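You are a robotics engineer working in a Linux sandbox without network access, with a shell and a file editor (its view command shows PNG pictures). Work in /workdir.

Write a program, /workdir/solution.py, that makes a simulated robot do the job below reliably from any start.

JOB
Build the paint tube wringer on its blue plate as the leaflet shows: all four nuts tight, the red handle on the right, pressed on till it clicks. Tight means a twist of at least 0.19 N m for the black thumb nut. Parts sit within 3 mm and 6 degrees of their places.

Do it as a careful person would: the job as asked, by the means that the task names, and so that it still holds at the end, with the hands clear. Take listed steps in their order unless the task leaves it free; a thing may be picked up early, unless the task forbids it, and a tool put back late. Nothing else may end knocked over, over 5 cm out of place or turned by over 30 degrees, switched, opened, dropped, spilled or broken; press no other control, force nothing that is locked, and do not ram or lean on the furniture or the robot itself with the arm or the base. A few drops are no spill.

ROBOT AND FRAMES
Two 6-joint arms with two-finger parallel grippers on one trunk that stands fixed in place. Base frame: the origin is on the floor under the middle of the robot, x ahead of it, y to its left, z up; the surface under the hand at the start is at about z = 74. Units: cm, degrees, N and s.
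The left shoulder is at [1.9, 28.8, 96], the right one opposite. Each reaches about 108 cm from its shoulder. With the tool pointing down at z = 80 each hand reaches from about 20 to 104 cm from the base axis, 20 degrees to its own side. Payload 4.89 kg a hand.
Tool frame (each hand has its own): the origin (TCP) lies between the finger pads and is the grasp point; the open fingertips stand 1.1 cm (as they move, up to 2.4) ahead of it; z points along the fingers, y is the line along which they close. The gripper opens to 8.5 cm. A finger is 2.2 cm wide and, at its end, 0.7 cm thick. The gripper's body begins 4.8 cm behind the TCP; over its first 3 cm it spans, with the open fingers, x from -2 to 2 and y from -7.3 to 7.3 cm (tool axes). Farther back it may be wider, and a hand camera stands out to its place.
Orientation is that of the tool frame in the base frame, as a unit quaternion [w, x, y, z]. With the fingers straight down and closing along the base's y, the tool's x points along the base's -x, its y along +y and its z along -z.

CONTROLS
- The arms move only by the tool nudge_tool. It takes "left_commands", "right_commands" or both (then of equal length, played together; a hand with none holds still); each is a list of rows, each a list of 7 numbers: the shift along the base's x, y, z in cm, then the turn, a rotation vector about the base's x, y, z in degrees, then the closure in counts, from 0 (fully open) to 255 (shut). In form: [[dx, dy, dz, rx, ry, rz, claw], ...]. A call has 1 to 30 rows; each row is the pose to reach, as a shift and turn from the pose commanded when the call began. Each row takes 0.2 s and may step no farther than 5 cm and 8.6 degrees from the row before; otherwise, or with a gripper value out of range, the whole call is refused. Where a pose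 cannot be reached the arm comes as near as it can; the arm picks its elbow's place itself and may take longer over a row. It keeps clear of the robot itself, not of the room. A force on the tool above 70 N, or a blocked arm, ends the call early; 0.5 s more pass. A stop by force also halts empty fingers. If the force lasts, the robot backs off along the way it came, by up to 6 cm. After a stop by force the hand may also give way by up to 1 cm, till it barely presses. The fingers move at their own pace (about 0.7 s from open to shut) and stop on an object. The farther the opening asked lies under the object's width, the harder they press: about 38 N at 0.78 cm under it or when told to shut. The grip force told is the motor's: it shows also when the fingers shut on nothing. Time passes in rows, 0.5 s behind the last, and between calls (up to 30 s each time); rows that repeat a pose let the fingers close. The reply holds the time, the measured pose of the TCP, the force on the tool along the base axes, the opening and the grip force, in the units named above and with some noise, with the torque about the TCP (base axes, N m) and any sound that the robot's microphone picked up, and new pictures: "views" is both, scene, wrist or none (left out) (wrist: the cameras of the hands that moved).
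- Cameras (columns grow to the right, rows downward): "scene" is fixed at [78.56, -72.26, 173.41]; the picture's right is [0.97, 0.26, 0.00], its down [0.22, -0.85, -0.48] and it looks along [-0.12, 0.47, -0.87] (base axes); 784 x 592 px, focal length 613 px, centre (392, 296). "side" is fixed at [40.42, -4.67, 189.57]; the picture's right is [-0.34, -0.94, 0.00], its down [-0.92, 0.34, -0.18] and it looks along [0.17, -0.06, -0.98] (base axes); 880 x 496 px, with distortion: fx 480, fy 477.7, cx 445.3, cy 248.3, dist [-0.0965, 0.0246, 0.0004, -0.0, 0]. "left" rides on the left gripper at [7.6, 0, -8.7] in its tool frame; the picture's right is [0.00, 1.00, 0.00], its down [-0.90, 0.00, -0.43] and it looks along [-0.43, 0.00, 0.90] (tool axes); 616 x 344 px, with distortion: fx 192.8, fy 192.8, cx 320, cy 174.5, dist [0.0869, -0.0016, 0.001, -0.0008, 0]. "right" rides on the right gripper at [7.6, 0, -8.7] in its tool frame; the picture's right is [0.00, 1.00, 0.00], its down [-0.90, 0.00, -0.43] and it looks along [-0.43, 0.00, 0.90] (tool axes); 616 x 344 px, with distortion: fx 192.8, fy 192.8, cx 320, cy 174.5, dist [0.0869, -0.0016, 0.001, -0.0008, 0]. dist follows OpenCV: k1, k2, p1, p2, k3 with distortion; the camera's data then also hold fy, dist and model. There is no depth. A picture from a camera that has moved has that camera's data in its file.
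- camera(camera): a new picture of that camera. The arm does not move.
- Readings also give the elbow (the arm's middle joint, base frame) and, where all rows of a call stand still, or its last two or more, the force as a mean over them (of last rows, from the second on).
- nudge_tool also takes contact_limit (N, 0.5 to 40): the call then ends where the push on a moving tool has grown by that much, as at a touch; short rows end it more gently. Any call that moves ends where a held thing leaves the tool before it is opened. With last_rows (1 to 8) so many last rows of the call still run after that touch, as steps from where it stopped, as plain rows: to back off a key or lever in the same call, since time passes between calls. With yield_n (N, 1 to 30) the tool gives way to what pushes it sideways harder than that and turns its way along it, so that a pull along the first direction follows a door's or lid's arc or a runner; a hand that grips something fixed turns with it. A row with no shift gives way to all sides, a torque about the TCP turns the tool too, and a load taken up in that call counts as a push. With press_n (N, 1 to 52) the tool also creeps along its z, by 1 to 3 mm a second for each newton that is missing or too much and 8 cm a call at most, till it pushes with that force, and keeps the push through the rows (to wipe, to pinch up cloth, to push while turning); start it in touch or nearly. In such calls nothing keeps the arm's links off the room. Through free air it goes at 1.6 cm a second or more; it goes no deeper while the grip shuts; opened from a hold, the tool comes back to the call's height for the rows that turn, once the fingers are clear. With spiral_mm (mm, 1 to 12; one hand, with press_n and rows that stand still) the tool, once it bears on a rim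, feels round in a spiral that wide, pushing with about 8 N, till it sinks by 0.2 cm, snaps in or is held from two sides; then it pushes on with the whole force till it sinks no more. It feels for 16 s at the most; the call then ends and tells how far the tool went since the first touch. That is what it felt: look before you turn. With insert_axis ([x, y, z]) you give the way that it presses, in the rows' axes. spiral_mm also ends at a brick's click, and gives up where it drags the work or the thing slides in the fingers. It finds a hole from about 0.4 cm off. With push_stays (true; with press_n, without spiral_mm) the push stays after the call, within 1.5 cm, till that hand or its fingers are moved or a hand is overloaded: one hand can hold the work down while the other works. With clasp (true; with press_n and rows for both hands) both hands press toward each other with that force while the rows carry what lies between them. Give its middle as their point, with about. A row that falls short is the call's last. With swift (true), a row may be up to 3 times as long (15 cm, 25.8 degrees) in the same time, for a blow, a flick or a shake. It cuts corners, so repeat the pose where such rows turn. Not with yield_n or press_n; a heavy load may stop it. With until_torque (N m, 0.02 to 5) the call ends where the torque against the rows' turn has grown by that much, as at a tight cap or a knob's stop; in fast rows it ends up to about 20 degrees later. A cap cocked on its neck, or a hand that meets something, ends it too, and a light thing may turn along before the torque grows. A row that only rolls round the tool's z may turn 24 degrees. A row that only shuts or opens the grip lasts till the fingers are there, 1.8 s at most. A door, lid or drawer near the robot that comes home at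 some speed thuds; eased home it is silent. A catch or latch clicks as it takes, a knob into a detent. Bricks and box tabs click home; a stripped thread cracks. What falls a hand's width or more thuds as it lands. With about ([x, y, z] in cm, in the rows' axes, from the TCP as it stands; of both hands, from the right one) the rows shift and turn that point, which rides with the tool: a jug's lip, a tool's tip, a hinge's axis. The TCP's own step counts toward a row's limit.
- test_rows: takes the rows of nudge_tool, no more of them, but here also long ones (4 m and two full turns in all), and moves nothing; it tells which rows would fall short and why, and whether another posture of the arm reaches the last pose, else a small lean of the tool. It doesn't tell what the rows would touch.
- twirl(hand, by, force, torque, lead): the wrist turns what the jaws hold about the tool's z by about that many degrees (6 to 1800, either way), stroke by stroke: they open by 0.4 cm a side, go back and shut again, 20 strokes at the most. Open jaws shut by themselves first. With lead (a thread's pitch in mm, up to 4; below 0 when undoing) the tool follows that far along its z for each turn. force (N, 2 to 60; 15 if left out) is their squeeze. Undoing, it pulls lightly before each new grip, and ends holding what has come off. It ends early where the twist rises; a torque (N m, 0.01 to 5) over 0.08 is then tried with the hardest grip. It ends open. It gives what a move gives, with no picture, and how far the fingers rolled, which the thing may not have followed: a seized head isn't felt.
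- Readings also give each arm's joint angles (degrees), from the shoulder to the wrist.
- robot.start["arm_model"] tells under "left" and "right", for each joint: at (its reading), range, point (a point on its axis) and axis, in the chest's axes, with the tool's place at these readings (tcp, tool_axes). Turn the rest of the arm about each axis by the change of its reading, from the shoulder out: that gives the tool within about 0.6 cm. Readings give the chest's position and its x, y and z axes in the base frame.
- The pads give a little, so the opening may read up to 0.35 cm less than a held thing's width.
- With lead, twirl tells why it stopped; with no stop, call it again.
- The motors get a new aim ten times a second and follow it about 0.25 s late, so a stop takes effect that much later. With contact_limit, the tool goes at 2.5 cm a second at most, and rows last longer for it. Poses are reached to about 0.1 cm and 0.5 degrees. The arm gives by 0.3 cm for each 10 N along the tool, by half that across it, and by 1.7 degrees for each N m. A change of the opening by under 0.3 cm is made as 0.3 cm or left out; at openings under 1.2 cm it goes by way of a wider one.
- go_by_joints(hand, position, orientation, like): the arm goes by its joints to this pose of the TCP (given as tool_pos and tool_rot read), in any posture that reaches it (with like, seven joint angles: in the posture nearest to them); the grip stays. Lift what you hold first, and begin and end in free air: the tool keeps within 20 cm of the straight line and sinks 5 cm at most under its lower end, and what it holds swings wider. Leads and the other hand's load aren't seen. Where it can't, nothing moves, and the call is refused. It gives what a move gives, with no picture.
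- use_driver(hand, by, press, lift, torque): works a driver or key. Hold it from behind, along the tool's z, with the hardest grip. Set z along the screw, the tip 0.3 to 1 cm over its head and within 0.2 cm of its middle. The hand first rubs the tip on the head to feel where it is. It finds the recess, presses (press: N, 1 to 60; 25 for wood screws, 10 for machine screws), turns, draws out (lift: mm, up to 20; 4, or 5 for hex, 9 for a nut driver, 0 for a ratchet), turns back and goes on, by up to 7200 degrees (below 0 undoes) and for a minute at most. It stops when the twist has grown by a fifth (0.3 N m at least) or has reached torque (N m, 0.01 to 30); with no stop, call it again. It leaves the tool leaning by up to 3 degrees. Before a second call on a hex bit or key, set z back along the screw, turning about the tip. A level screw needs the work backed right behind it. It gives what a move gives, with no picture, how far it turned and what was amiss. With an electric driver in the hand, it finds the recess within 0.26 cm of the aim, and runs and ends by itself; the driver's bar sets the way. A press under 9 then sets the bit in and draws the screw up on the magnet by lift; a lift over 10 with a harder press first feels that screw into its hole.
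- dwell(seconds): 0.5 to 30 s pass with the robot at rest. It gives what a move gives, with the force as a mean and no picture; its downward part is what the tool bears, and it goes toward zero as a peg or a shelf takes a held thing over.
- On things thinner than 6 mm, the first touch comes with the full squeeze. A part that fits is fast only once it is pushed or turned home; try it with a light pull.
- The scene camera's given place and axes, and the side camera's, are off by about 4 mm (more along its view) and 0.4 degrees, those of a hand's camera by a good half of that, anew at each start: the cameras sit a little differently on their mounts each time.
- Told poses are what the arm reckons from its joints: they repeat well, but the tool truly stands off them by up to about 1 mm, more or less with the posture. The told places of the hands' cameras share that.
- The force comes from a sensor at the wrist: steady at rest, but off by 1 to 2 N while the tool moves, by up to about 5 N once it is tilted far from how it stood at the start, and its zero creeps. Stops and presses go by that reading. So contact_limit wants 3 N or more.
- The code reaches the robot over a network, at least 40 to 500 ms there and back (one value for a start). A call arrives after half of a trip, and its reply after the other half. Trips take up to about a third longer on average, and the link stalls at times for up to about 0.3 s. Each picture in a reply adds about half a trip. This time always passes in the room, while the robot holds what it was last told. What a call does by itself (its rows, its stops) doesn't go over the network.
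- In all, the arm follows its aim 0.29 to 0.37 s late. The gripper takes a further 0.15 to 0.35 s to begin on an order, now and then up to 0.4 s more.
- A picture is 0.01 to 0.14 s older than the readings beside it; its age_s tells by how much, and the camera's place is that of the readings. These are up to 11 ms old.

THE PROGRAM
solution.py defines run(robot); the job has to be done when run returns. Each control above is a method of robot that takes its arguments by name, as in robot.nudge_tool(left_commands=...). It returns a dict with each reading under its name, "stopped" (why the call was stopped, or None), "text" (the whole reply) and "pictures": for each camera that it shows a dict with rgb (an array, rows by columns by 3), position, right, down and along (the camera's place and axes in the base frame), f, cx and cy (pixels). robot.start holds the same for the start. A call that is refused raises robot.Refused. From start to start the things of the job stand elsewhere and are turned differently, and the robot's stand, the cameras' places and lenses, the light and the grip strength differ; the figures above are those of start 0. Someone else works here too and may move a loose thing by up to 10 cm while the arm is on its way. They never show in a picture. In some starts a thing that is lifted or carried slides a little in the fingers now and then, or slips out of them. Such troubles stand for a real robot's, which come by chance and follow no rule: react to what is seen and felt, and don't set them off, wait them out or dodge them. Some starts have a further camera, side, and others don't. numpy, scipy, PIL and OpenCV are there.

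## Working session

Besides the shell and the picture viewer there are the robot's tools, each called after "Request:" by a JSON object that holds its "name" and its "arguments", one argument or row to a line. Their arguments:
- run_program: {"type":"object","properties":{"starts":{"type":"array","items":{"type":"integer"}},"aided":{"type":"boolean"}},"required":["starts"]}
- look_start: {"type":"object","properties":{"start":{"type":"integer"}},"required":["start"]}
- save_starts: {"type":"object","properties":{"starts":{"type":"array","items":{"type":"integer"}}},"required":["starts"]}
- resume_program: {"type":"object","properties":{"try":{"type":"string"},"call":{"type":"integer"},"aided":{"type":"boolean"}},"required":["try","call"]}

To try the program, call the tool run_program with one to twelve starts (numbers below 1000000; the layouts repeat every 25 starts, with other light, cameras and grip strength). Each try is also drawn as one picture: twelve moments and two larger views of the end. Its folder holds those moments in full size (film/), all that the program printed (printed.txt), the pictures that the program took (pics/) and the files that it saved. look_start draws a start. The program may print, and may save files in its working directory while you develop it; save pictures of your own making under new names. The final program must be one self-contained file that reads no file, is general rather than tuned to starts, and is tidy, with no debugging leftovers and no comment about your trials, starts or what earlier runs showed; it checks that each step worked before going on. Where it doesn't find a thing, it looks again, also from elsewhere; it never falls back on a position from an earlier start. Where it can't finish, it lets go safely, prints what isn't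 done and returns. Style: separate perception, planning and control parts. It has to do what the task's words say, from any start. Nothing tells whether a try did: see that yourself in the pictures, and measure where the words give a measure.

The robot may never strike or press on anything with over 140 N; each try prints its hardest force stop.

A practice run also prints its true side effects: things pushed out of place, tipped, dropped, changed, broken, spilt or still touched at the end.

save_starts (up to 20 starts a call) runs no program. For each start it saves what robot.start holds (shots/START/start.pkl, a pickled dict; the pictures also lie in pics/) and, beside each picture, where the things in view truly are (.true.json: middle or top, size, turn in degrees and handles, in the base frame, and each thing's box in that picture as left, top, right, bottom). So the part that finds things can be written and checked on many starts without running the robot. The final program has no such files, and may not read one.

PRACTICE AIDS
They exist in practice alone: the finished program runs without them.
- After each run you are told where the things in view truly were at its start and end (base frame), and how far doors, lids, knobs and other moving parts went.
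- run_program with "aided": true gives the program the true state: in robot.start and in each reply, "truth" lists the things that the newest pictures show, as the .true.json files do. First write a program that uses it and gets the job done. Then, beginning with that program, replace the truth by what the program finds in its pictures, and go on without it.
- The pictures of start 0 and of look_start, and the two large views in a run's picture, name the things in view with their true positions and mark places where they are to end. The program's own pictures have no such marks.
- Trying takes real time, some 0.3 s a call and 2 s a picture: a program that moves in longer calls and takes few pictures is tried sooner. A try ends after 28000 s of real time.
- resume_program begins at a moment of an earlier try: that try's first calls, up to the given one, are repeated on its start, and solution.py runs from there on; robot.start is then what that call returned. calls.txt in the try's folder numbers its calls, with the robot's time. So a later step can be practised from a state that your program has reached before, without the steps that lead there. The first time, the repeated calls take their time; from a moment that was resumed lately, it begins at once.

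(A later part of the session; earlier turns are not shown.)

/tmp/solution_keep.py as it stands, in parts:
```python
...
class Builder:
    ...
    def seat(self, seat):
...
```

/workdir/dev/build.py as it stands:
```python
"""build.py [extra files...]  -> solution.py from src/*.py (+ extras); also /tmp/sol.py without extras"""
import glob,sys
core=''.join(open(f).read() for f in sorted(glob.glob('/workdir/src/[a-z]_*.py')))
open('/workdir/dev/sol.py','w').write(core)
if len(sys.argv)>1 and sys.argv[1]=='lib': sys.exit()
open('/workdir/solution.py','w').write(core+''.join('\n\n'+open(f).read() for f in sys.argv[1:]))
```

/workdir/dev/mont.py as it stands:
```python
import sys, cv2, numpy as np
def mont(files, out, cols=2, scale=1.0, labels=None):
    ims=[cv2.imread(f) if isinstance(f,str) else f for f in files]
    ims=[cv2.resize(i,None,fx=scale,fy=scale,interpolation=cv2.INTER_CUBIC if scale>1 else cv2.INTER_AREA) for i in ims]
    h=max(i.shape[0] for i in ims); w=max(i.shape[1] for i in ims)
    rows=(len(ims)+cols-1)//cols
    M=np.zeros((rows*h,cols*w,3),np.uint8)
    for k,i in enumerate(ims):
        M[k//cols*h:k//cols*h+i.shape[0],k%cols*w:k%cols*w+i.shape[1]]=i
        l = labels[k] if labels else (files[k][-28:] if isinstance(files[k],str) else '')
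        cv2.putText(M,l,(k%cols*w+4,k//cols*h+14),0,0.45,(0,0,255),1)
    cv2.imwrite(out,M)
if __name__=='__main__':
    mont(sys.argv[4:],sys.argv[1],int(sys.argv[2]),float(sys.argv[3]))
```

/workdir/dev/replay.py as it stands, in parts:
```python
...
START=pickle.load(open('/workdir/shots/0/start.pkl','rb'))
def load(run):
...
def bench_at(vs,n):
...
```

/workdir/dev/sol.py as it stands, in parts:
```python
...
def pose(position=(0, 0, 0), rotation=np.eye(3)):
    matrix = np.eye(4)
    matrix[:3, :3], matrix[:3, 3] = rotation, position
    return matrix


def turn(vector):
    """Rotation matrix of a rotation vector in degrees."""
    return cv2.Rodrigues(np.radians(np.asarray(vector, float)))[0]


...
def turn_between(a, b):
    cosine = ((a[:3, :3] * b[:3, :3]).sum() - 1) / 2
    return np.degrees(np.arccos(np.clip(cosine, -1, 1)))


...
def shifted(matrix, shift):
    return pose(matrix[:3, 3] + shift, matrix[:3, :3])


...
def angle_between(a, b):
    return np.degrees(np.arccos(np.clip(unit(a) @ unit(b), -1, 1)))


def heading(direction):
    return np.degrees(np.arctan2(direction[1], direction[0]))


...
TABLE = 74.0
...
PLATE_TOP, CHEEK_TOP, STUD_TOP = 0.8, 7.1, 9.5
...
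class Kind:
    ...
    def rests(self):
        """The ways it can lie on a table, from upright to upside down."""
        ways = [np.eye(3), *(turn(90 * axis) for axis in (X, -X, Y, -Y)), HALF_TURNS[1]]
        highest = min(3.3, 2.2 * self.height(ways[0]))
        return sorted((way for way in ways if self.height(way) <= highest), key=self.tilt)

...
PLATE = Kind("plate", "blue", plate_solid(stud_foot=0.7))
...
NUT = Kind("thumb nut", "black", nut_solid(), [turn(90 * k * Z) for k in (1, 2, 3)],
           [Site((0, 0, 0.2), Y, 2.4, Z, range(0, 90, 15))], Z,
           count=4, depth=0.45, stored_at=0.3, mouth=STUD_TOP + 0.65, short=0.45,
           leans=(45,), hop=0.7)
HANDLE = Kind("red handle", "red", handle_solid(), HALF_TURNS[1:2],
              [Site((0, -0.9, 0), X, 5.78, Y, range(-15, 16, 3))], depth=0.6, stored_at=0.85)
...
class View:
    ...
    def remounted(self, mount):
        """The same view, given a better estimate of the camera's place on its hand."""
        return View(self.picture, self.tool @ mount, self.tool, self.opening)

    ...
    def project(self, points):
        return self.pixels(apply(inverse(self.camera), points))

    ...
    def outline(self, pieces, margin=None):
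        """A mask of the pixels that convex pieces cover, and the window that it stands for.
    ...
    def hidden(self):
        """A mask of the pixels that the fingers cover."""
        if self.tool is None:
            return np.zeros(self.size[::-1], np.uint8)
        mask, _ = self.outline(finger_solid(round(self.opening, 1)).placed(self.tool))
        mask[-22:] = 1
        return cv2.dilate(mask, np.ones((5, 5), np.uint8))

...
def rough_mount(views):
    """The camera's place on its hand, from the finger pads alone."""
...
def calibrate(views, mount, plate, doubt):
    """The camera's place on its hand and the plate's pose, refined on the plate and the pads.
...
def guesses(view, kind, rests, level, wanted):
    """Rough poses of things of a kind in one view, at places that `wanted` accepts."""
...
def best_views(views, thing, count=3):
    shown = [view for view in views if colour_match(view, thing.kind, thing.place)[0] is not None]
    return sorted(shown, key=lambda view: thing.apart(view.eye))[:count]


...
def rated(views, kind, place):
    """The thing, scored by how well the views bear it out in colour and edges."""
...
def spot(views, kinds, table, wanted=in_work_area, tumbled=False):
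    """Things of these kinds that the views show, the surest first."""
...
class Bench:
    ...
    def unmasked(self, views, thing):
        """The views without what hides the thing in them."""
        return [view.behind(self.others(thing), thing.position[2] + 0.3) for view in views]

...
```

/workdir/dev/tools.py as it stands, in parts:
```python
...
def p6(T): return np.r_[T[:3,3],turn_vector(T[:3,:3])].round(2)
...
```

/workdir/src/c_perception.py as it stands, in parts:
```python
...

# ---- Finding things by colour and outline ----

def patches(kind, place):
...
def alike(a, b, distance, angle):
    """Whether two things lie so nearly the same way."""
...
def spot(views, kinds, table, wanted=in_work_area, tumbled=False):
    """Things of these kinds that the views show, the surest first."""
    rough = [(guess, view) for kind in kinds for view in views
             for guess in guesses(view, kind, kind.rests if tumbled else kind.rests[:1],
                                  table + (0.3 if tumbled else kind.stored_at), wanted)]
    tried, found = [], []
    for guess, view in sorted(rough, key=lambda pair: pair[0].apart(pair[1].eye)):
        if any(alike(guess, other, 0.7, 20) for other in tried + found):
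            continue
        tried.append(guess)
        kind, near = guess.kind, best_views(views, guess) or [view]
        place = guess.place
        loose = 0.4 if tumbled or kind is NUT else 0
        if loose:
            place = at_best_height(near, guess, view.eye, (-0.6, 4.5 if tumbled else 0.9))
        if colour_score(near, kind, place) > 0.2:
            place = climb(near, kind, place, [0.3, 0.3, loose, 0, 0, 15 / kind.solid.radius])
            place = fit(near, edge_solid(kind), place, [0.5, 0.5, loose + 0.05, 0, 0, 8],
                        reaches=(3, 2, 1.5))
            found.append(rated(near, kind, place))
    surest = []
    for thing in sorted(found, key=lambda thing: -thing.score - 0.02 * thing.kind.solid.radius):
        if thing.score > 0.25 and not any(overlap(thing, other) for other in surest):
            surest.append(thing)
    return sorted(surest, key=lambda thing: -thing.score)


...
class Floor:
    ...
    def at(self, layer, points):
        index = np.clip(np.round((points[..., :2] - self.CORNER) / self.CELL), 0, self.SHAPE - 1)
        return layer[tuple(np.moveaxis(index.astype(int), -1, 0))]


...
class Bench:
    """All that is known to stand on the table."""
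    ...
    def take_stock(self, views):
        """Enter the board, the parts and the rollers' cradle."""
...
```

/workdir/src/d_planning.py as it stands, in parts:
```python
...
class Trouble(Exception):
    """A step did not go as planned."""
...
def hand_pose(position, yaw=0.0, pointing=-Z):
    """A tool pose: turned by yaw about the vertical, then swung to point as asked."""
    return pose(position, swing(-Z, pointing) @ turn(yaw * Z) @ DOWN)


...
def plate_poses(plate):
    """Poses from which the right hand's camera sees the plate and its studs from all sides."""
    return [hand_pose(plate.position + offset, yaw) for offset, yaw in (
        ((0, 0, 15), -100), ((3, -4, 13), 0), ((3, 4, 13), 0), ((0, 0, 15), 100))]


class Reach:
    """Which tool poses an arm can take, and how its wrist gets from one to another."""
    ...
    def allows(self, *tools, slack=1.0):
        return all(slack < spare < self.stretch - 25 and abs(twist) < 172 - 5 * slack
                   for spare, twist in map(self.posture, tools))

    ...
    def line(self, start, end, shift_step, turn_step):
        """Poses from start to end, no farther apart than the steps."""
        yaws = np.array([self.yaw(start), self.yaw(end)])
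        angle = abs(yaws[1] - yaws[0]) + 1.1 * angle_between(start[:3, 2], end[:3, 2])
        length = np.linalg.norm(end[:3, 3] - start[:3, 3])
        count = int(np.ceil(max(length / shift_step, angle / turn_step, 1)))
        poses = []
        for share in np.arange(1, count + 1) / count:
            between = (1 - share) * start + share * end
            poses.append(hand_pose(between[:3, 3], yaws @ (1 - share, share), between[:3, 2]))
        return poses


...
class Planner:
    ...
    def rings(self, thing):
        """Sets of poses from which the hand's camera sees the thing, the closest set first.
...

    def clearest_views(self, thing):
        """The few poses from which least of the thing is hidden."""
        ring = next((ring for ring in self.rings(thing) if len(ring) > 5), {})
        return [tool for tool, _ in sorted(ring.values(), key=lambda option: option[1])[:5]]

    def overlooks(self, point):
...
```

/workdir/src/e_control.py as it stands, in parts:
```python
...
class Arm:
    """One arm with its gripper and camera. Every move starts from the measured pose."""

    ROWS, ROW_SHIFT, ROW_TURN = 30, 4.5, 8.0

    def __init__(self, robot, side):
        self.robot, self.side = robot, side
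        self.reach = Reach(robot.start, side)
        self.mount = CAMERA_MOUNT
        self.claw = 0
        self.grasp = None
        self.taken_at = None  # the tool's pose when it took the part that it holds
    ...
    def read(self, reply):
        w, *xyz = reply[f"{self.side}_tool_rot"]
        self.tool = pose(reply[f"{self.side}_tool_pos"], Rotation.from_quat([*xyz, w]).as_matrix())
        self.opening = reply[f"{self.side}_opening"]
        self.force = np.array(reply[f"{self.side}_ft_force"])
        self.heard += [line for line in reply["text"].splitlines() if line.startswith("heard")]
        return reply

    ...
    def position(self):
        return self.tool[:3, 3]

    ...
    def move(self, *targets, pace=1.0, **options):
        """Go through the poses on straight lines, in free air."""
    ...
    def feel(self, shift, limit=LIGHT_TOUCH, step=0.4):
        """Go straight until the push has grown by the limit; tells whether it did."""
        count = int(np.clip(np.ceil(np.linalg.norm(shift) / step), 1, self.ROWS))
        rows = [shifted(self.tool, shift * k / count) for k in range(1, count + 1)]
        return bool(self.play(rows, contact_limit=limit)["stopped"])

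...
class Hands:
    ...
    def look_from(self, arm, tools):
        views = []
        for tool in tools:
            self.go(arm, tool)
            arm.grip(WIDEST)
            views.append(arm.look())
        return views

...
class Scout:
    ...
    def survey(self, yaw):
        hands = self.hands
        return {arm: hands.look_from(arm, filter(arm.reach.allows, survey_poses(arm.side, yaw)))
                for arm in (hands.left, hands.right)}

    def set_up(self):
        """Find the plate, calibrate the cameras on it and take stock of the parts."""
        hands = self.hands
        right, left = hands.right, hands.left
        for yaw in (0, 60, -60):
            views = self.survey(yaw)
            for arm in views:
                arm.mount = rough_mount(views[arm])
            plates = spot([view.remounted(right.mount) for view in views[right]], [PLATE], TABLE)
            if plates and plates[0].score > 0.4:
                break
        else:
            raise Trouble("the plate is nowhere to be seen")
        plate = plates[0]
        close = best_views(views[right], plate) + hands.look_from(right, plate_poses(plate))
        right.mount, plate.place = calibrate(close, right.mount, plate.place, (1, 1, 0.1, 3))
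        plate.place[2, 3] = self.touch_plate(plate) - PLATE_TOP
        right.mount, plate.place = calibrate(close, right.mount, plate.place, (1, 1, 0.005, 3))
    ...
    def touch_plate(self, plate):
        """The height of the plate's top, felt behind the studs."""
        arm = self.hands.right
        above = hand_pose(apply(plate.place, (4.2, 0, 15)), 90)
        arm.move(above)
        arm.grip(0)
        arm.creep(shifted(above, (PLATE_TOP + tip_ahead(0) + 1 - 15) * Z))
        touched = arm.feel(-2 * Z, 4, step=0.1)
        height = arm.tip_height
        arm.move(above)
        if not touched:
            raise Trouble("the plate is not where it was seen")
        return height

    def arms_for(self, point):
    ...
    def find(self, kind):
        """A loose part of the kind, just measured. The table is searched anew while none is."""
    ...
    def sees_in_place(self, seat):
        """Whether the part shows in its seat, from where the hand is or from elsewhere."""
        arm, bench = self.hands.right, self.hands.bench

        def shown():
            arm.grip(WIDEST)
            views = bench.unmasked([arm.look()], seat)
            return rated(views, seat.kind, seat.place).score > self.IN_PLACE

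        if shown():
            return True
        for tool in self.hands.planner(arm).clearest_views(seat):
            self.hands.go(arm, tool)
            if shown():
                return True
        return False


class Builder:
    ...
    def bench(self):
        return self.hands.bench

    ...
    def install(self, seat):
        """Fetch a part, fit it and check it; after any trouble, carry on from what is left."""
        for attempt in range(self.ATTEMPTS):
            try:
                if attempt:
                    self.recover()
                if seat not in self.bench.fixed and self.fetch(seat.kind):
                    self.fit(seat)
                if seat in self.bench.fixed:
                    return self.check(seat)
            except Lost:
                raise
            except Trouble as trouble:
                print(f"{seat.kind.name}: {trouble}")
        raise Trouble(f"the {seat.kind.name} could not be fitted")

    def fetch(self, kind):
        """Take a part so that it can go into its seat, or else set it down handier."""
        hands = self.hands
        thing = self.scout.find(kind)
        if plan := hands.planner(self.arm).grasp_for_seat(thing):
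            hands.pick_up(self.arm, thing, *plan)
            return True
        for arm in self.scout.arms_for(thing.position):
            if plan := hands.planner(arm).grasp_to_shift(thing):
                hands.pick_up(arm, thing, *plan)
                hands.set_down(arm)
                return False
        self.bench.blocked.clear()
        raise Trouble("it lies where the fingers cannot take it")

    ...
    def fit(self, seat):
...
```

```bash
cd /workdir; export OMP_NUM_THREADS=1; cat dev/tools.py | head -50; cat > /tmp/a.py <<'E'
import sys; sys.path.insert(0,'/workdir/dev')
from replay import *
vs=load('011_start57')
sel=[v for v in vs if 'shown' in v.tag]
ims=[]
for v in sel[2:8]:
    B=bench_at(vs,v.n); seat=B.fixed[-1]
    u=B.unmasked([v],seat)[0]
    inside,win=u.outline(seat.pieces,4)
    print(v.n,seat.kind.name,inside.sum(),(inside>u.hidden[win]).sum(), v.eye-seat.position)
    c=u.project(seat.position).astype(int)
    im=v.rgb.copy(); im2=im.copy(); im2[u.hidden>0]//=3
    crop=lambda im:cv2.resize(im[max(c[1]-40,0):c[1]+40,c[0]-40:c[0]+40],(240,240),interpolation=cv2.INTER_CUBIC)
    ims.append(np.vstack([crop(im),crop(im2)]))
cv2.imwrite('v/a.png',np.hstack(ims)[...,::-1])
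E
timeout 300 python -u /tmp/a.py
```

```text
import sys,pickle,json,glob,os,time
sys.path.insert(0,'/workdir/dev')
from sol import *
import sol
from mont import mont
np.set_printoptions(precision=3,suppress=True,linewidth=170)
def draw(v,items,k=4,crop=None,pad=12,gamma=.75,size=None,covers=()):
    us=[seen_edges(v,S,inverse(v.camera)@T,covers)[1] for S,T in items]
    u=np.vstack(us) if us else np.zeros((0,2))
    if crop is None:
        a=np.vstack([v.project(apply(T,S.corners)) for S,T in items]).clip(0,v.size-1)
        crop=[*np.maximum(a.min(0)-pad,0).astype(int),*(a.max(0)+pad).astype(int)]
    im=(255*(v.rgb[crop[1]:crop[3],crop[0]:crop[2],::-1]/255.)**gamma).astype(np.uint8)
    if size: k=size/max(im.shape)
    im=cv2.resize(im,None,fx=k,fy=k,interpolation=cv2.INTER_CUBIC)
    for p in u: cv2.circle(im,tuple(np.round(((p-crop[:2]+.5)*k-.5)*16).astype(int)),12,(255,0,255),-1,cv2.LINE_AA,4)
    return im
def p6(T): return np.r_[T[:3,3],turn_vector(T[:3,:3])].round(2)
SETS=[25,28,30,32,40,44,26,29,35,47,48,38]
def survey(s):
    log,th=pickle.load(open(f'/workdir/runs/007_start{s}/log.pkl','rb'))
    vs=[]
    for tag,side,pic,p,w in log:
        v=View.from_hand(pic,p,CAMERA_MOUNT,w); v.tag,v.side=tag,side; vs.append(v)
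    return vs,th
def bgr(v): return v.rgb[...,::-1].copy()
NAMES={CHEEK:'wringer cheek',BRONZE:'bronze',SPACER:'black spacer',WHITE:'white',SILVER:'silver',GOLD:'gold',BAR:'red bridge',NUT:'black thumb',HANDLE:'red wind'}
def kind_of(t): return [k for k,n in NAMES.items() if t['name'].startswith(n)][0]
def true_poses(th):
    out=[]
    gold=[t for t in th if 'gold' in t['name']]
    for t in th:
        k=kind_of(t); T=pose(t['centre'],turn((t['yaw']+90)*Z))
        if k in (SILVER,GOLD):
            T=pose(t['centre'],turn((gold[0]['yaw']-140)*Z))@pose((0,.85*(k is GOLD),0))
        out.append((k,T,t))
    return out
def ortho(v,T,w,l,z,res=.04,grid=True,gamma=.7):
    xs=np.arange(-w/2,w/2,res); ys=np.arange(-l/2,l/2,res)
    P=np.stack(np.broadcast_arrays(xs[None,:],-ys[:,None],z),-1)
    im=sample(v.rgb,v.project(apply(T,P)),cv2.INTER_CUBIC)[...,::-1]
    im=(255*(im/255.)**gamma).astype(np.uint8).copy()
    if grid:
        for x in range(-int(w/2),int(w/2)+1):
            for y in range(-int(l/2),int(l/2)+1): cv2.circle(im,(int((x+w/2)/res),int((l/2-y)/res)),2 if x%5 or y%5 else 3,(255,0,0) if x%5 or y%5 else (0,0,255),-1)
    return im
110 bronze block 764 36 [-7.417  0.108 17.219]
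113 bronze block 854 406 [ 5.045  5.577 16.756]
116 bronze block 843 406 [-5.058 -5.436 16.774]
118 bronze block 841 351 [-5.463  5.012 16.878]
121 bronze block 831 360 [ 5.47  -5.144 16.872]
123 bronze block 787 146 [-7.366  1.645 16.868]
```

View /workdir/v/a.png

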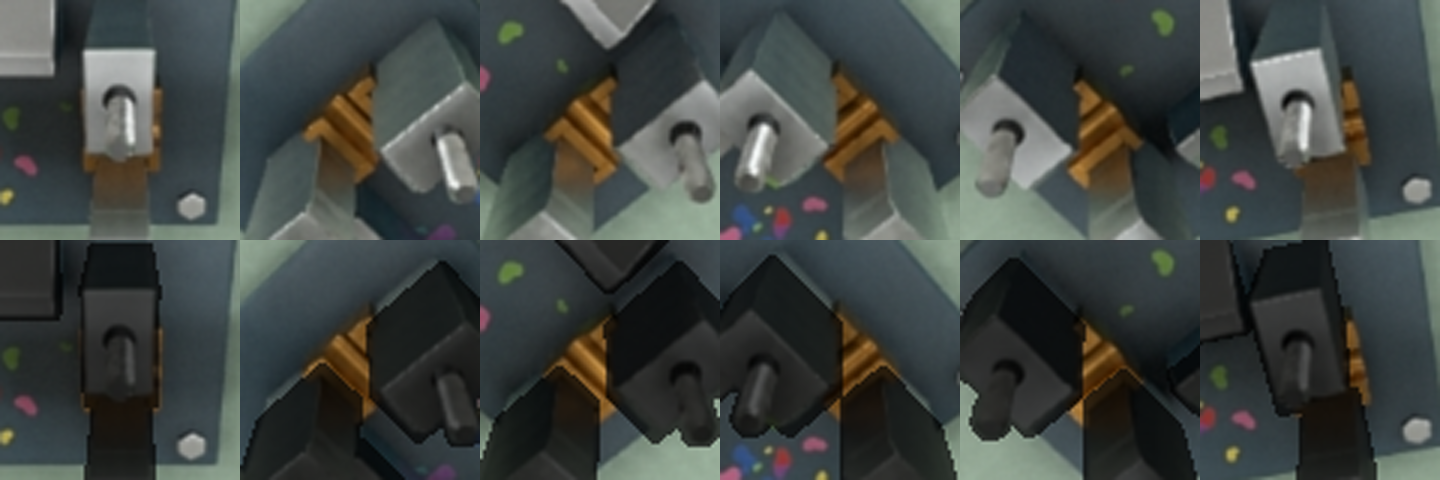

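```bash
cd /workdir; export OMP_NUM_THREADS=1; cat > /tmp/a.py <<'E'
import sys; sys.path.insert(0,'/workdir/dev')
from replay import *
for f in sorted(glob.glob('runs/0[01][19]_start*/views.pkl')):
    vs=load('./'+f); su=[v for v in vs if v.tag.startswith('set_up')]
    r=[v for v in su if v.side=='right']; sv=[v for v in r if 'survey' in v.tag]; cl=[v for v in r if 'survey' not in v.tag]
    m=rough_mount(sv)
    pl=spot([v.remounted(m) for v in sv],[PLATE],TABLE)[0]
    close=best_views(sv,pl)+cl
    out=[]
    for h in (0,180):
        mm,P=calibrate(close,m,pl.place@pose(rotation=turn(h*Z)),(1,1,.1,3))
        t=rated([v.remounted(mm) for v in close],PLATE,P)
        t0=rated(best_views([v.remounted(m) for v in sv],pl),PLATE,pl.place@pose(rotation=turn(h*Z)))
        out.append('yaw%4.0f sc%.2f ev%5.0f (survey sc %.2f)'%(heading(P[:3,0]),t.score,t.evidence,t0.score))
    print(f[5:16],out)
E
timeout 550 python -u /tmp/a.py
```

```text
009_start51 ['yaw   0 sc0.68 ev 1669 (survey sc 0.67)', 'yaw-180 sc0.54 ev  638 (survey sc 0.56)']
009_start53 ['yaw  -0 sc0.69 ev 1957 (survey sc 0.69)', 'yaw 180 sc0.55 ev  711 (survey sc 0.57)']
009_start54 ['yaw  -0 sc0.67 ev 1882 (survey sc 0.64)', 'yaw-180 sc0.54 ev  718 (survey sc 0.54)']
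009_start55 ['yaw   0 sc0.65 ev 1792 (survey sc 0.65)', 'yaw-180 sc0.53 ev  686 (survey sc 0.55)']
009_start56 ['yaw  -0 sc0.61 ev 1621 (survey sc 0.55)', 'yaw 180 sc0.48 ev  505 (survey sc 0.45)']
009_start57 ['yaw  -0 sc0.67 ev 1896 (survey sc 0.68)', 'yaw 180 sc0.55 ev  774 (survey sc 0.57)']
009_start58 ['yaw  -0 sc0.67 ev 1899 (survey sc 0.68)', 'yaw-180 sc0.53 ev  683 (survey sc 0.55)']
009_start59 ['yaw  -0 sc0.68 ev 1706 (survey sc 0.68)', 'yaw 180 sc0.54 ev  669 (survey sc 0.56)']
009_start60 ['yaw   0 sc0.63 ev 1566 (survey sc 0.62)', 'yaw-180 sc0.50 ev  591 (survey sc 0.52)']
009_start61 ['yaw  -0 sc0.66 ev 1738 (survey sc 0.61)', 'yaw 180 sc0.52 ev  589 (survey sc 0.51)']
009_start62 ['yaw  -0 sc0.64 ev 1737 (survey sc 0.64)', 'yaw 180 sc0.52 ev  679 (survey sc 0.54)']
009_start63 ['yaw   0 sc0.66 ev 1576 (survey sc 0.64)', 'yaw-180 sc0.53 ev  573 (survey sc 0.53)']
011_start57 ['yaw  -0 sc0.68 ev 1949 (survey sc 0.68)', 'yaw 180 sc0.55 ev  782 (survey sc 0.58)']
011_start58 ['yaw  -0 sc0.67 ev 1846 (survey sc 0.67)', 'yaw 180 sc0.54 ev  704 (survey sc 0.56)']
011_start60 ['yaw   0 sc0.64 ev 1830 (survey sc 0.63)', 'yaw-180 sc0.52 ev  769 (survey sc 0.54)']
011_start64 ['yaw  -0 sc0.71 ev 2068 (survey sc 0.70)', 'yaw 180 sc0.57 ev  841 (survey sc 0.59)']
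011_start65 ['yaw  -0 sc0.68 ev 1916 (survey sc 0.66)', 'yaw 180 sc0.55 ev  773 (survey sc 0.56)']
011_start66 ['yaw   0 sc0.66 ev 1783 (survey sc 0.62)', 'yaw-180 sc0.54 ev  727 (survey sc 0.54)']
011_start67 ['yaw   0 sc0.67 ev 1842 (survey sc 0.67)', 'yaw-180 sc0.55 ev  801 (survey sc 0.56)']
011_start68 ['yaw 180 sc0.56 ev  787 (survey sc 0.58)', 'yaw  -0 sc0.69 ev 1956 (survey sc 0.68)']
```

```bash
cd /workdir; export OMP_NUM_THREADS=1; cat > /tmp/a.py <<'E'
import sys; sys.path.insert(0,'/workdir/dev')
from replay import *
vs=load('011_start68'); su=[v for v in vs if v.tag.startswith('set_up')]
r=[v for v in su if v.side=='right']; sv=[v for v in r if 'survey' in v.tag]
m=rough_mount(sv); sv=[v.remounted(m) for v in sv]
for i,v in enumerate(sv):
    for g in guesses(v,PLATE,PLATE.rests[:1],TABLE,in_work_area): print(i,p6(g.place),g.score)
r0=sol.rated
def r(*a):
    t=r0(*a); print('rated',p6(t.place),t.score,t.evidence); return t
sol.rated=r
print([ (p6(t.place),t.score) for t in spot(sv,[PLATE],TABLE)])
print(PLATE.rests[:1])
E
timeout 550 python -u /tmp/a.py
```

```text
0 [ 77.59 -19.18  74.     0.     0.     0.  ] 0.5496322005462859
0 [ 77.59 -19.18  74.     0.     0.   180.  ] 0.5496322005462859
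1 [ 77.69 -19.01  74.     0.     0.     0.  ] 0.5407323721055839
1 [ 77.69 -19.01  74.     0.     0.   180.  ] 0.5407323721055839
2 [ 77.49 -19.11  74.     0.     0.     0.  ] 0.5992593759892023
2 [ 77.49 -19.11  74.     0.     0.   180.  ] 0.5992593759892023
3 [ 79.3  -18.98  74.     0.     0.     0.  ] 0.6019793769031938
5 [ 77.56 -18.92  74.     0.     0.     0.  ] 0.6109260275536474
5 [ 77.56 -18.92  74.     0.     0.   180.  ] 0.6109260275536474
6 [ 77.75 -19.09  74.     0.     0.     0.  ] 0.46746114151472085
6 [ 77.75 -19.09  74.     0.     0.   180.  ] 0.46746114151472085
rated [ 78.1  -19.05  73.95   0.     0.     0.63] 0.4830160262690963 87.49581275481721
rated [ 77.45 -19.06  73.97   0.     0.   179.89] 0.5783027061561024 407.2620939141347
[(array([ 77.45, -19.06,  73.97,   0.  ,   0.  , 179.89]), np.float64(0.5783027061561024))]
[array([[1., 0., 0.],
       [0., 1., 0.],
       [0., 0., 1.]])]
```

```bash
cd /workdir; for s in 64 65 67; do echo == $s; grep -E "tighten>twirl" runs/011_start$s/trace.txt | sed -E 's/.*twirl //' | cut -c1-250 | sed -E "s/yaw[-0-9]+ ln[0-9]+ //" | head -8;  grep -E "press_on" runs/011_start$s/trace.txt | sed -E 's/fit>press_on>//' | cut -c1-150 | tail -9; done
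```

```text
== 64
[76.13 -3.71 85.37] F [-0.7 -1.1  0.2] w 3.6 ['fingers rolled: 360.0', 'strokes: 4']
[76.11 -3.7  85.19] F [ 0.  -1.1 -0.1] w 3.52 ['fingers rolled: 1030.0', 'strokes: 7']
[76.09 -3.68 84.98] F [-0.2 -1.3  0.2] w 3.52 ['fingers rolled: 773.0', 'strokes: 8', 'stopped: the twist at the wrist rose to the torque asked for']
[ 76.09 -14.3   85.37] F [-0.2 -1.1 -0.4] w 3.56 ['fingers rolled: 360.0', 'strokes: 4']
[ 76.09 -14.34  85.17] F [-0.5 -1.1  0.1] w 3.6 ['fingers rolled: 1040.0', 'strokes: 7']
[ 76.08 -14.31  84.95] F [-0.6 -0.5  0.5] w 3.52 ['fingers rolled: 773.0', 'strokes: 7', 'stopped: the twist at the wrist rose to the torque asked for']
[70.88 -3.75 85.44] F [-0.7 -0.7  0.5] w 3.52 ['fingers rolled: 360.0', 'strokes: 4']
[70.88 -3.71 85.15] F [-0.7 -0.7  0.3] w 3.52 ['fingers rolled: 1030.0', 'strokes: 7']
#578 1821s r line_up>allow_for_slide>look [ 73.45 -21.98  80.9 ] yaw90 ln0 F [-0.6 -1.1  0.3] w 5.8 
#579 1823s r line_up>settle>creep>move [ 73.46 -21.04  80.89] yaw90 ln0 F [-0.8 -0.8  0.1] w 5.8 
#580 1824s r line_up>settle>creep>move [ 73.36 -20.98  80.92] yaw90 ln0 F [-0.7 -1.2  0.2] w 5.8 
#581 1825s r line_up>settle>creep>move [ 73.44 -20.91  80.88] yaw90 ln0 F [-0.6 -1.3  0.1] w 5.8 
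#582 1830s r feel [ 73.47 -18.93  80.97] yaw90 ln0 F [ -0.9 -10.6   0.6] w 5.8 
#583 1831s r fit>press_on [ 73.52 -18.9   80.98] yaw90 ln1 F [ -1.2 -16.9   1.3] w 5.8 
#584 1832s r fit>press_on [ 73.5  -18.8   81.01] yaw90 ln1 F [ -1.7 -20.6   3.1] w 5.8 ['heard: snap']
#585 1833s r fit>press_on [ 73.45 -18.83  80.97] yaw90 ln0 F [-1.2 -3.5  2.4] w 5.8 
#586 1834s r fit>press_on [ 73.44 -18.83  80.97] yaw90 ln0 F [-1.2 -1.1  0.9] w 5.8 
== 65
[76.15 -3.73 85.71] F [-0.2 -0.7 -0.2] w 3.48 ['fingers rolled: 360.0', 'strokes: 4']
[76.13 -3.75 85.28] F [-0.8 -0.4 -0.6] w 3.48 ['fingers rolled: 1030.0', 'strokes: 7']
[76.13 -3.71 85.  ] F [-0.8 -0.5 -0.7] w 3.51 ['fingers rolled: 782.0', 'strokes: 7', 'stopped: the twist at the wrist rose to the torque asked for']
[ 76.14 -14.29  85.43] F [ 0.3 -0.8 -0.6] w 3.69 ['fingers rolled: 360.0', 'strokes: 4']
[ 76.11 -14.3   85.17] F [ 0.  -0.2 -0.5] w 3.59 ['fingers rolled: 1040.0', 'strokes: 7']
[ 76.07 -14.3   84.96] F [-0.6 -0.5 -0.5] w 3.51 ['fingers rolled: 743.0', 'strokes: 7', 'stopped: the twist at the wrist rose to the torque asked for']
[70.94 -3.7  85.45] F [-0.6 -0.9 -0.5] w 3.72 ['fingers rolled: 360.0', 'strokes: 4']
[70.95 -3.69 85.11] F [-0.7  0.  -0.4] w 3.72 ['fingers rolled: 1030.0', 'strokes: 7']
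#554 1796s r line_up>settle>creep>move [ 73.51 -20.99  80.93] yaw-90 ln0 F [-0.7 -0.5 -0.8] w 5.79 
#555 1798s r line_up>settle>creep>move [ 73.5  -21.    80.92] yaw-90 ln0 F [-0.6 -0.5 -0.8] w 5.79 
#556 1803s r feel [ 73.5  -18.93  81.  ] yaw-90 ln0 F [ 0.  -8.2  2.4] w 5.79 
#557 1804s r fit>press_on [ 73.51 -18.91  81.01] yaw-90 ln0 F [ -0.6 -13.4   2.7] w 5.79 
#558 1805s r fit>press_on [ 73.54 -18.89  81.01] yaw-90 ln0 F [ -1.2 -19.1   2.6] w 5.79 
#559 1806s r fit>press_on [ 73.55 -18.84  81.01] yaw-90 ln1 F [ -2.2 -24.7   3.7] w 5.79 
#560 1807s r fit>press_on [ 73.57 -18.72  81.02] yaw-90 ln1 F [ -1.2 -29.3   3.4] w 5.79 ['heard: snap']
#561 1808s r fit>press_on [ 73.56 -18.77  80.98] yaw-90 ln0 F [ 0.3 -4.5  1.8] w 5.79 
#562 1810s r fit>press_on [ 73.5  -18.79  80.99] yaw-90 ln0 F [ 1.6 -2.2 -0.2] w 5.79 
== 67
[76.09 -3.69 85.59] F [-1.   1.5 -0.9] w 3.76 ['fingers rolled: 360.0', 'strokes: 4']
[76.1  -3.68 85.22] F [ 0.   0.8 -0.8] w 3.76 ['fingers rolled: 1030.0', 'strokes: 7']
[76.11 -3.66 85.08] F [-0.7  0.9 -1.3] w 3.68 ['fingers rolled: 782.0', 'strokes: 7', 'stopped: the twist at the wrist rose to the torque asked for']
[ 76.11 -14.28  85.54] F [-1.1  0.7 -0.8] w 3.76 ['fingers rolled: 360.0', 'strokes: 4']
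[ 76.09 -14.33  85.24] F [-0.5  0.3 -1.2] w 3.76 ['fingers rolled: 1040.0', 'strokes: 7']
[ 76.09 -14.32  85.03] F [-0.5  0.6 -0.6] w 3.68 ['fingers rolled: 774.0', 'strokes: 7', 'stopped: the twist at the wrist rose to the torque asked for']
[70.91 -3.69 85.44] F [-0.5  0.9 -0.6] w 3.48 ['fingers rolled: 360.0', 'strokes: 4']
[70.88 -3.72 85.17] F [-0.3  0.4 -0.4] w 3.48 ['fingers rolled: 1030.0', 'strokes: 7']
#557 1819s r line_up>allow_for_slide>look [ 73.52 -21.94  80.96] yaw-90 ln0 F [-0.5  0.4 -0.7] w 5.8 
#558 1821s r line_up>settle>creep>move [ 73.55 -21.01  80.82] yaw-90 ln0 F [-0.6  0.3 -0.8] w 5.8 
#559 1822s r line_up>settle>creep>move [ 73.5  -20.91  80.98] yaw-90 ln1 F [-0.8  1.  -0.9] w 5.8 
#560 1823s r line_up>settle>creep>move [ 73.63 -20.91  80.86] yaw-90 ln0 F [-1.1  0.9 -0.7] w 5.8 
#561 1828s r feel [ 73.6  -18.81  81.05] yaw-90 ln0 F [-1.4 -7.4  1.8] w 5.8 
#562 1829s r fit>press_on [ 73.6  -18.79  81.06] yaw-90 ln1 F [ -1.3 -12.4   1.8] w 5.8 
#563 1830s r fit>press_on [ 73.62 -18.67  81.07] yaw-90 ln1 F [ -1.9 -15.3   3.9] w 5.8 ['heard: snap']
#564 1831s r fit>press_on [ 73.63 -18.7   81.05] yaw-90 ln1 F [-1.9 -3.   3.3] w 5.8 
#565 1833s r fit>press_on [ 73.57 -18.72  81.04] yaw-90 ln0 F [0.7 0.1 1.7] w 5.8 
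```

```bash
cd /workdir; export OMP_NUM_THREADS=1; python - <<'E'
def sub(p,old,new):
    s=open(p).read(); assert s.count(old)==1,(p,old,s.count(old)); open(p,'w').write(s.replace(old,new))
P,D,C='src/c_perception.py','src/d_planning.py','src/e_control.py'
sub(P,'''        if any(alike(guess, other, 0.7, 20) for other in tried + found):
            continue
''','''        done = tried + [thing for thing in found if thing.score > 0.55]
        if any(alike(guess, other, 0.7, 20) for other in done):
            continue
''')
sub(P,'''# ---- Finding things by colour and outline ----
''','''def calibrate_either_way(views, mount, plate):
    """The same for a roughly known plate, whose ramp may be on either side."""
    def evidence(found):
        return rated([view.remounted(found[0]) for view in views], PLATE, found[1]).evidence

    return max((calibrate(views, mount, plate @ pose(rotation=turn(yaw * Z)), (1, 1, 0.1, 3))
                for yaw in (0, 180)), key=evidence)


# ---- Finding things by colour and outline ----
''')
sub(D,'''        yaws = np.array([self.yaw(start), self.yaw(end)])
        angle = abs(yaws[1] - yaws[0]) + 1.1 * angle_between(start[:3, 2], end[:3, 2])
        length = np.linalg.norm(end[:3, 3] - start[:3, 3])
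        count = int(np.ceil(max(length / shift_step, angle / turn_step, 1)))
        poses = []
        for share in np.arange(1, count + 1) / count:
            between = (1 - share) * start + share * end
            poses.append(hand_pose(between[:3, 3], yaws @ (1 - share, share), between[:3, 2]))
        return poses
''','''        def at(share):
            between = (1 - share) * start + share * end
            return hand_pose(between[:3, 3], yaws @ (1 - share, share), between[:3, 2])

        yaws = np.array([self.yaw(start), self.yaw(end)])
        angle = 8 * max(turn_between(at(k / 8), at((k + 1) / 8)) for k in range(8))
        length = np.linalg.norm(end[:3, 3] - start[:3, 3])
        count = int(np.ceil(max(length / shift_step, angle / turn_step, 1)))
        return [at(k / count) for k in range(1, count + 1)]
''')
sub(D,'''    def clearest_views(self, thing):
        """The few poses from which least of the thing is hidden."""
        ring = next((ring for ring in self.rings(thing) if len(ring) > 5), {})
        return [tool for tool, _ in sorted(ring.values(), key=lambda option: option[1])[:5]]
''','''    def seat_views(self, seat):
        """Poses above the studs from which the hand's camera looks across a cheek into a seat."""
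        above = (*seat.position[:2], self.bench.level + STUD_TOP + 3)
        tools = [hand_pose(above, heading(seat.place[:3, 0]) + yaw) for yaw in (90, -90, 75, -75)]
        return list(filter(self.reach.allows, tools))
''')
sub(C,'clearest_views(seat)','seat_views(seat)')
sub(C,'''        hands = self.hands
        right, left = hands.right, hands.left
        for yaw in (0, 60, -60):
            views = self.survey(yaw)
            for arm in views:
                arm.mount = rough_mount(views[arm])
            plates = spot([view.remounted(right.mount) for view in views[right]], [PLATE], TABLE)
            if plates and plates[0].score > 0.4:
                break
        else:
            raise Trouble("the plate is nowhere to be seen")
        plate = plates[0]
        close = best_views(views[right], plate) + hands.look_from(right, plate_poses(plate))
        right.mount, plate.place = calibrate(close, right.mount, plate.place, (1, 1, 0.1, 3))
        plate.place[2, 3] = self.touch_plate(plate) - PLATE_TOP
        right.mount, plate.place = calibrate(close, right.mount, plate.place, (1, 1, 0.005, 3))
        left.mount, _ = calibrate(views[left], left.mount, plate.place, (0.03, 0.03, 0.03, 0.05))
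        hands.bench = Bench(plate)
        hands.bench.take_stock([view.remounted(arm.mount) for arm in views for view in views[arm]])

''','''        hands, left = self.hands, self.hands.left
        for yaw in (0, 60, -60):
            views = self.survey(yaw)
            if plate := self.measure_plate(views[hands.right]):
                break
        else:
            raise Trouble("the plate is not to be found")
        left.mount, _ = calibrate(views[left], rough_mount(views[left]), plate.place,
                                  (0.03, 0.03, 0.03, 0.05))
        hands.bench = Bench(plate)
        hands.bench.take_stock([view.remounted(arm.mount) for arm in views for view in views[arm]])

    def measure_plate(self, views):
        """The plate, seen from close by and touched; None if it isn't found both ways."""
        arm = self.hands.right
        arm.mount = rough_mount(views)
        plates = spot([view.remounted(arm.mount) for view in views], [PLATE], TABLE)
        if not plates or plates[0].score < 0.4:
            return None
        plate = plates[0]
        close = best_views(views, plate) + self.hands.look_from(arm, plate_poses(plate))
        arm.mount, plate.place = calibrate_either_way(close, arm.mount, plate.place)
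        error = self.touch_plate(plate) - PLATE_TOP - plate.position[2]
        if abs(error) > 0.7:
            return None
        arm.mount, plate.place = calibrate(close, arm.mount, shifted(plate.place, error * Z),
                                           (1, 1, 0.005, 3))
        return plate

''')
sub(C,'''        touched = arm.feel(-2 * Z, 4, step=0.1)
        height = arm.tip_height
        arm.move(above)
        if not touched:
            raise Trouble("the plate is not where it was seen")
        return height
''','''        arm.feel(-2 * Z, 4, step=0.1)
        height = arm.tip_height
        arm.move(above)
        return height
''')
sub(C,'''                if seat not in self.bench.fixed and self.fetch(seat.kind):
                    self.fit(seat)
                if seat in self.bench.fixed:
''','''                if seat not in self.bench.fixed:
                    thing = self.scout.find(seat.kind)
                    if seat.kind not in (NUT, HANDLE) and alike(thing, seat, 0.25, 6):
                        self.bench.loose.remove(thing)
                        return self.bench.fixed.append(seat)
                    if self.fetch(thing):
                        self.fit(seat)
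                if seat in self.bench.fixed:
''')
sub(C,'''    def fetch(self, kind):
        """Take a part so that it can go into its seat, or else set it down handier."""
        hands = self.hands
        thing = self.scout.find(kind)
''','''    def fetch(self, thing):
        """Take a part so that it can go into its seat, or else set it down handier."""
        hands = self.hands
''')
E
grep -n "touch_plate" dev/log.py; python dev/build.py dev/log.py; cat > /tmp/a.py <<'E'
import sys; sys.path.insert(0,'/workdir/dev')
from replay import *
rng=np.random.default_rng(0); worst=0;n=0
for side in ('left','right'):
    R=Reach(START,side)
    for i in range(1500):
        def rp():
            while True:
                t=hand_pose((rng.uniform(45,95),rng.uniform(-40,30),rng.uniform(76,100)),rng.uniform(-180,180),turn(rng.uniform(0,360)*Z)@turn(rng.choice([0,rng.uniform(0,62)])*Y)@-Z)
                if R.allows(t): return t
        a,b=rp(),rp(); L=[a]+R.line(a,b,4.5,8.0)
        w=max(turn_between(p,q) for p,q in zip(L,L[1:])); worst=max(worst,w)
        assert np.allclose(L[-1],b,atol=1e-4)
print(worst)
vs=load('011_start68'); sv=[v for v in vs if v.tag.startswith('set_up') and v.side=='right' and 'survey' in v.tag]
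m=rough_mount(sv); print([(p6(t.place),t.score) for t in spot([v.remounted(m) for v in sv],[PLATE],TABLE)])
E
timeout 550 python -u /tmp/a.py
```

```text
64:_wrap(Scout, 'touch_plate')
8.300414395546216
[(array([ 77.46, -19.07,  73.97,  -0.  ,   0.  ,  -0.16]), np.float64(0.6840762254688268))]
```

```bash
cd /workdir; sed -i 's/ROWS, ROW_SHIFT, ROW_TURN = 30, 4.5, 8.0/ROWS, ROW_SHIFT, ROW_TURN = 30, 4.5, 7.8/' src/e_control.py; python dev/build.py dev/log.py; python -c "import solution"
```

```text
(no output)
```

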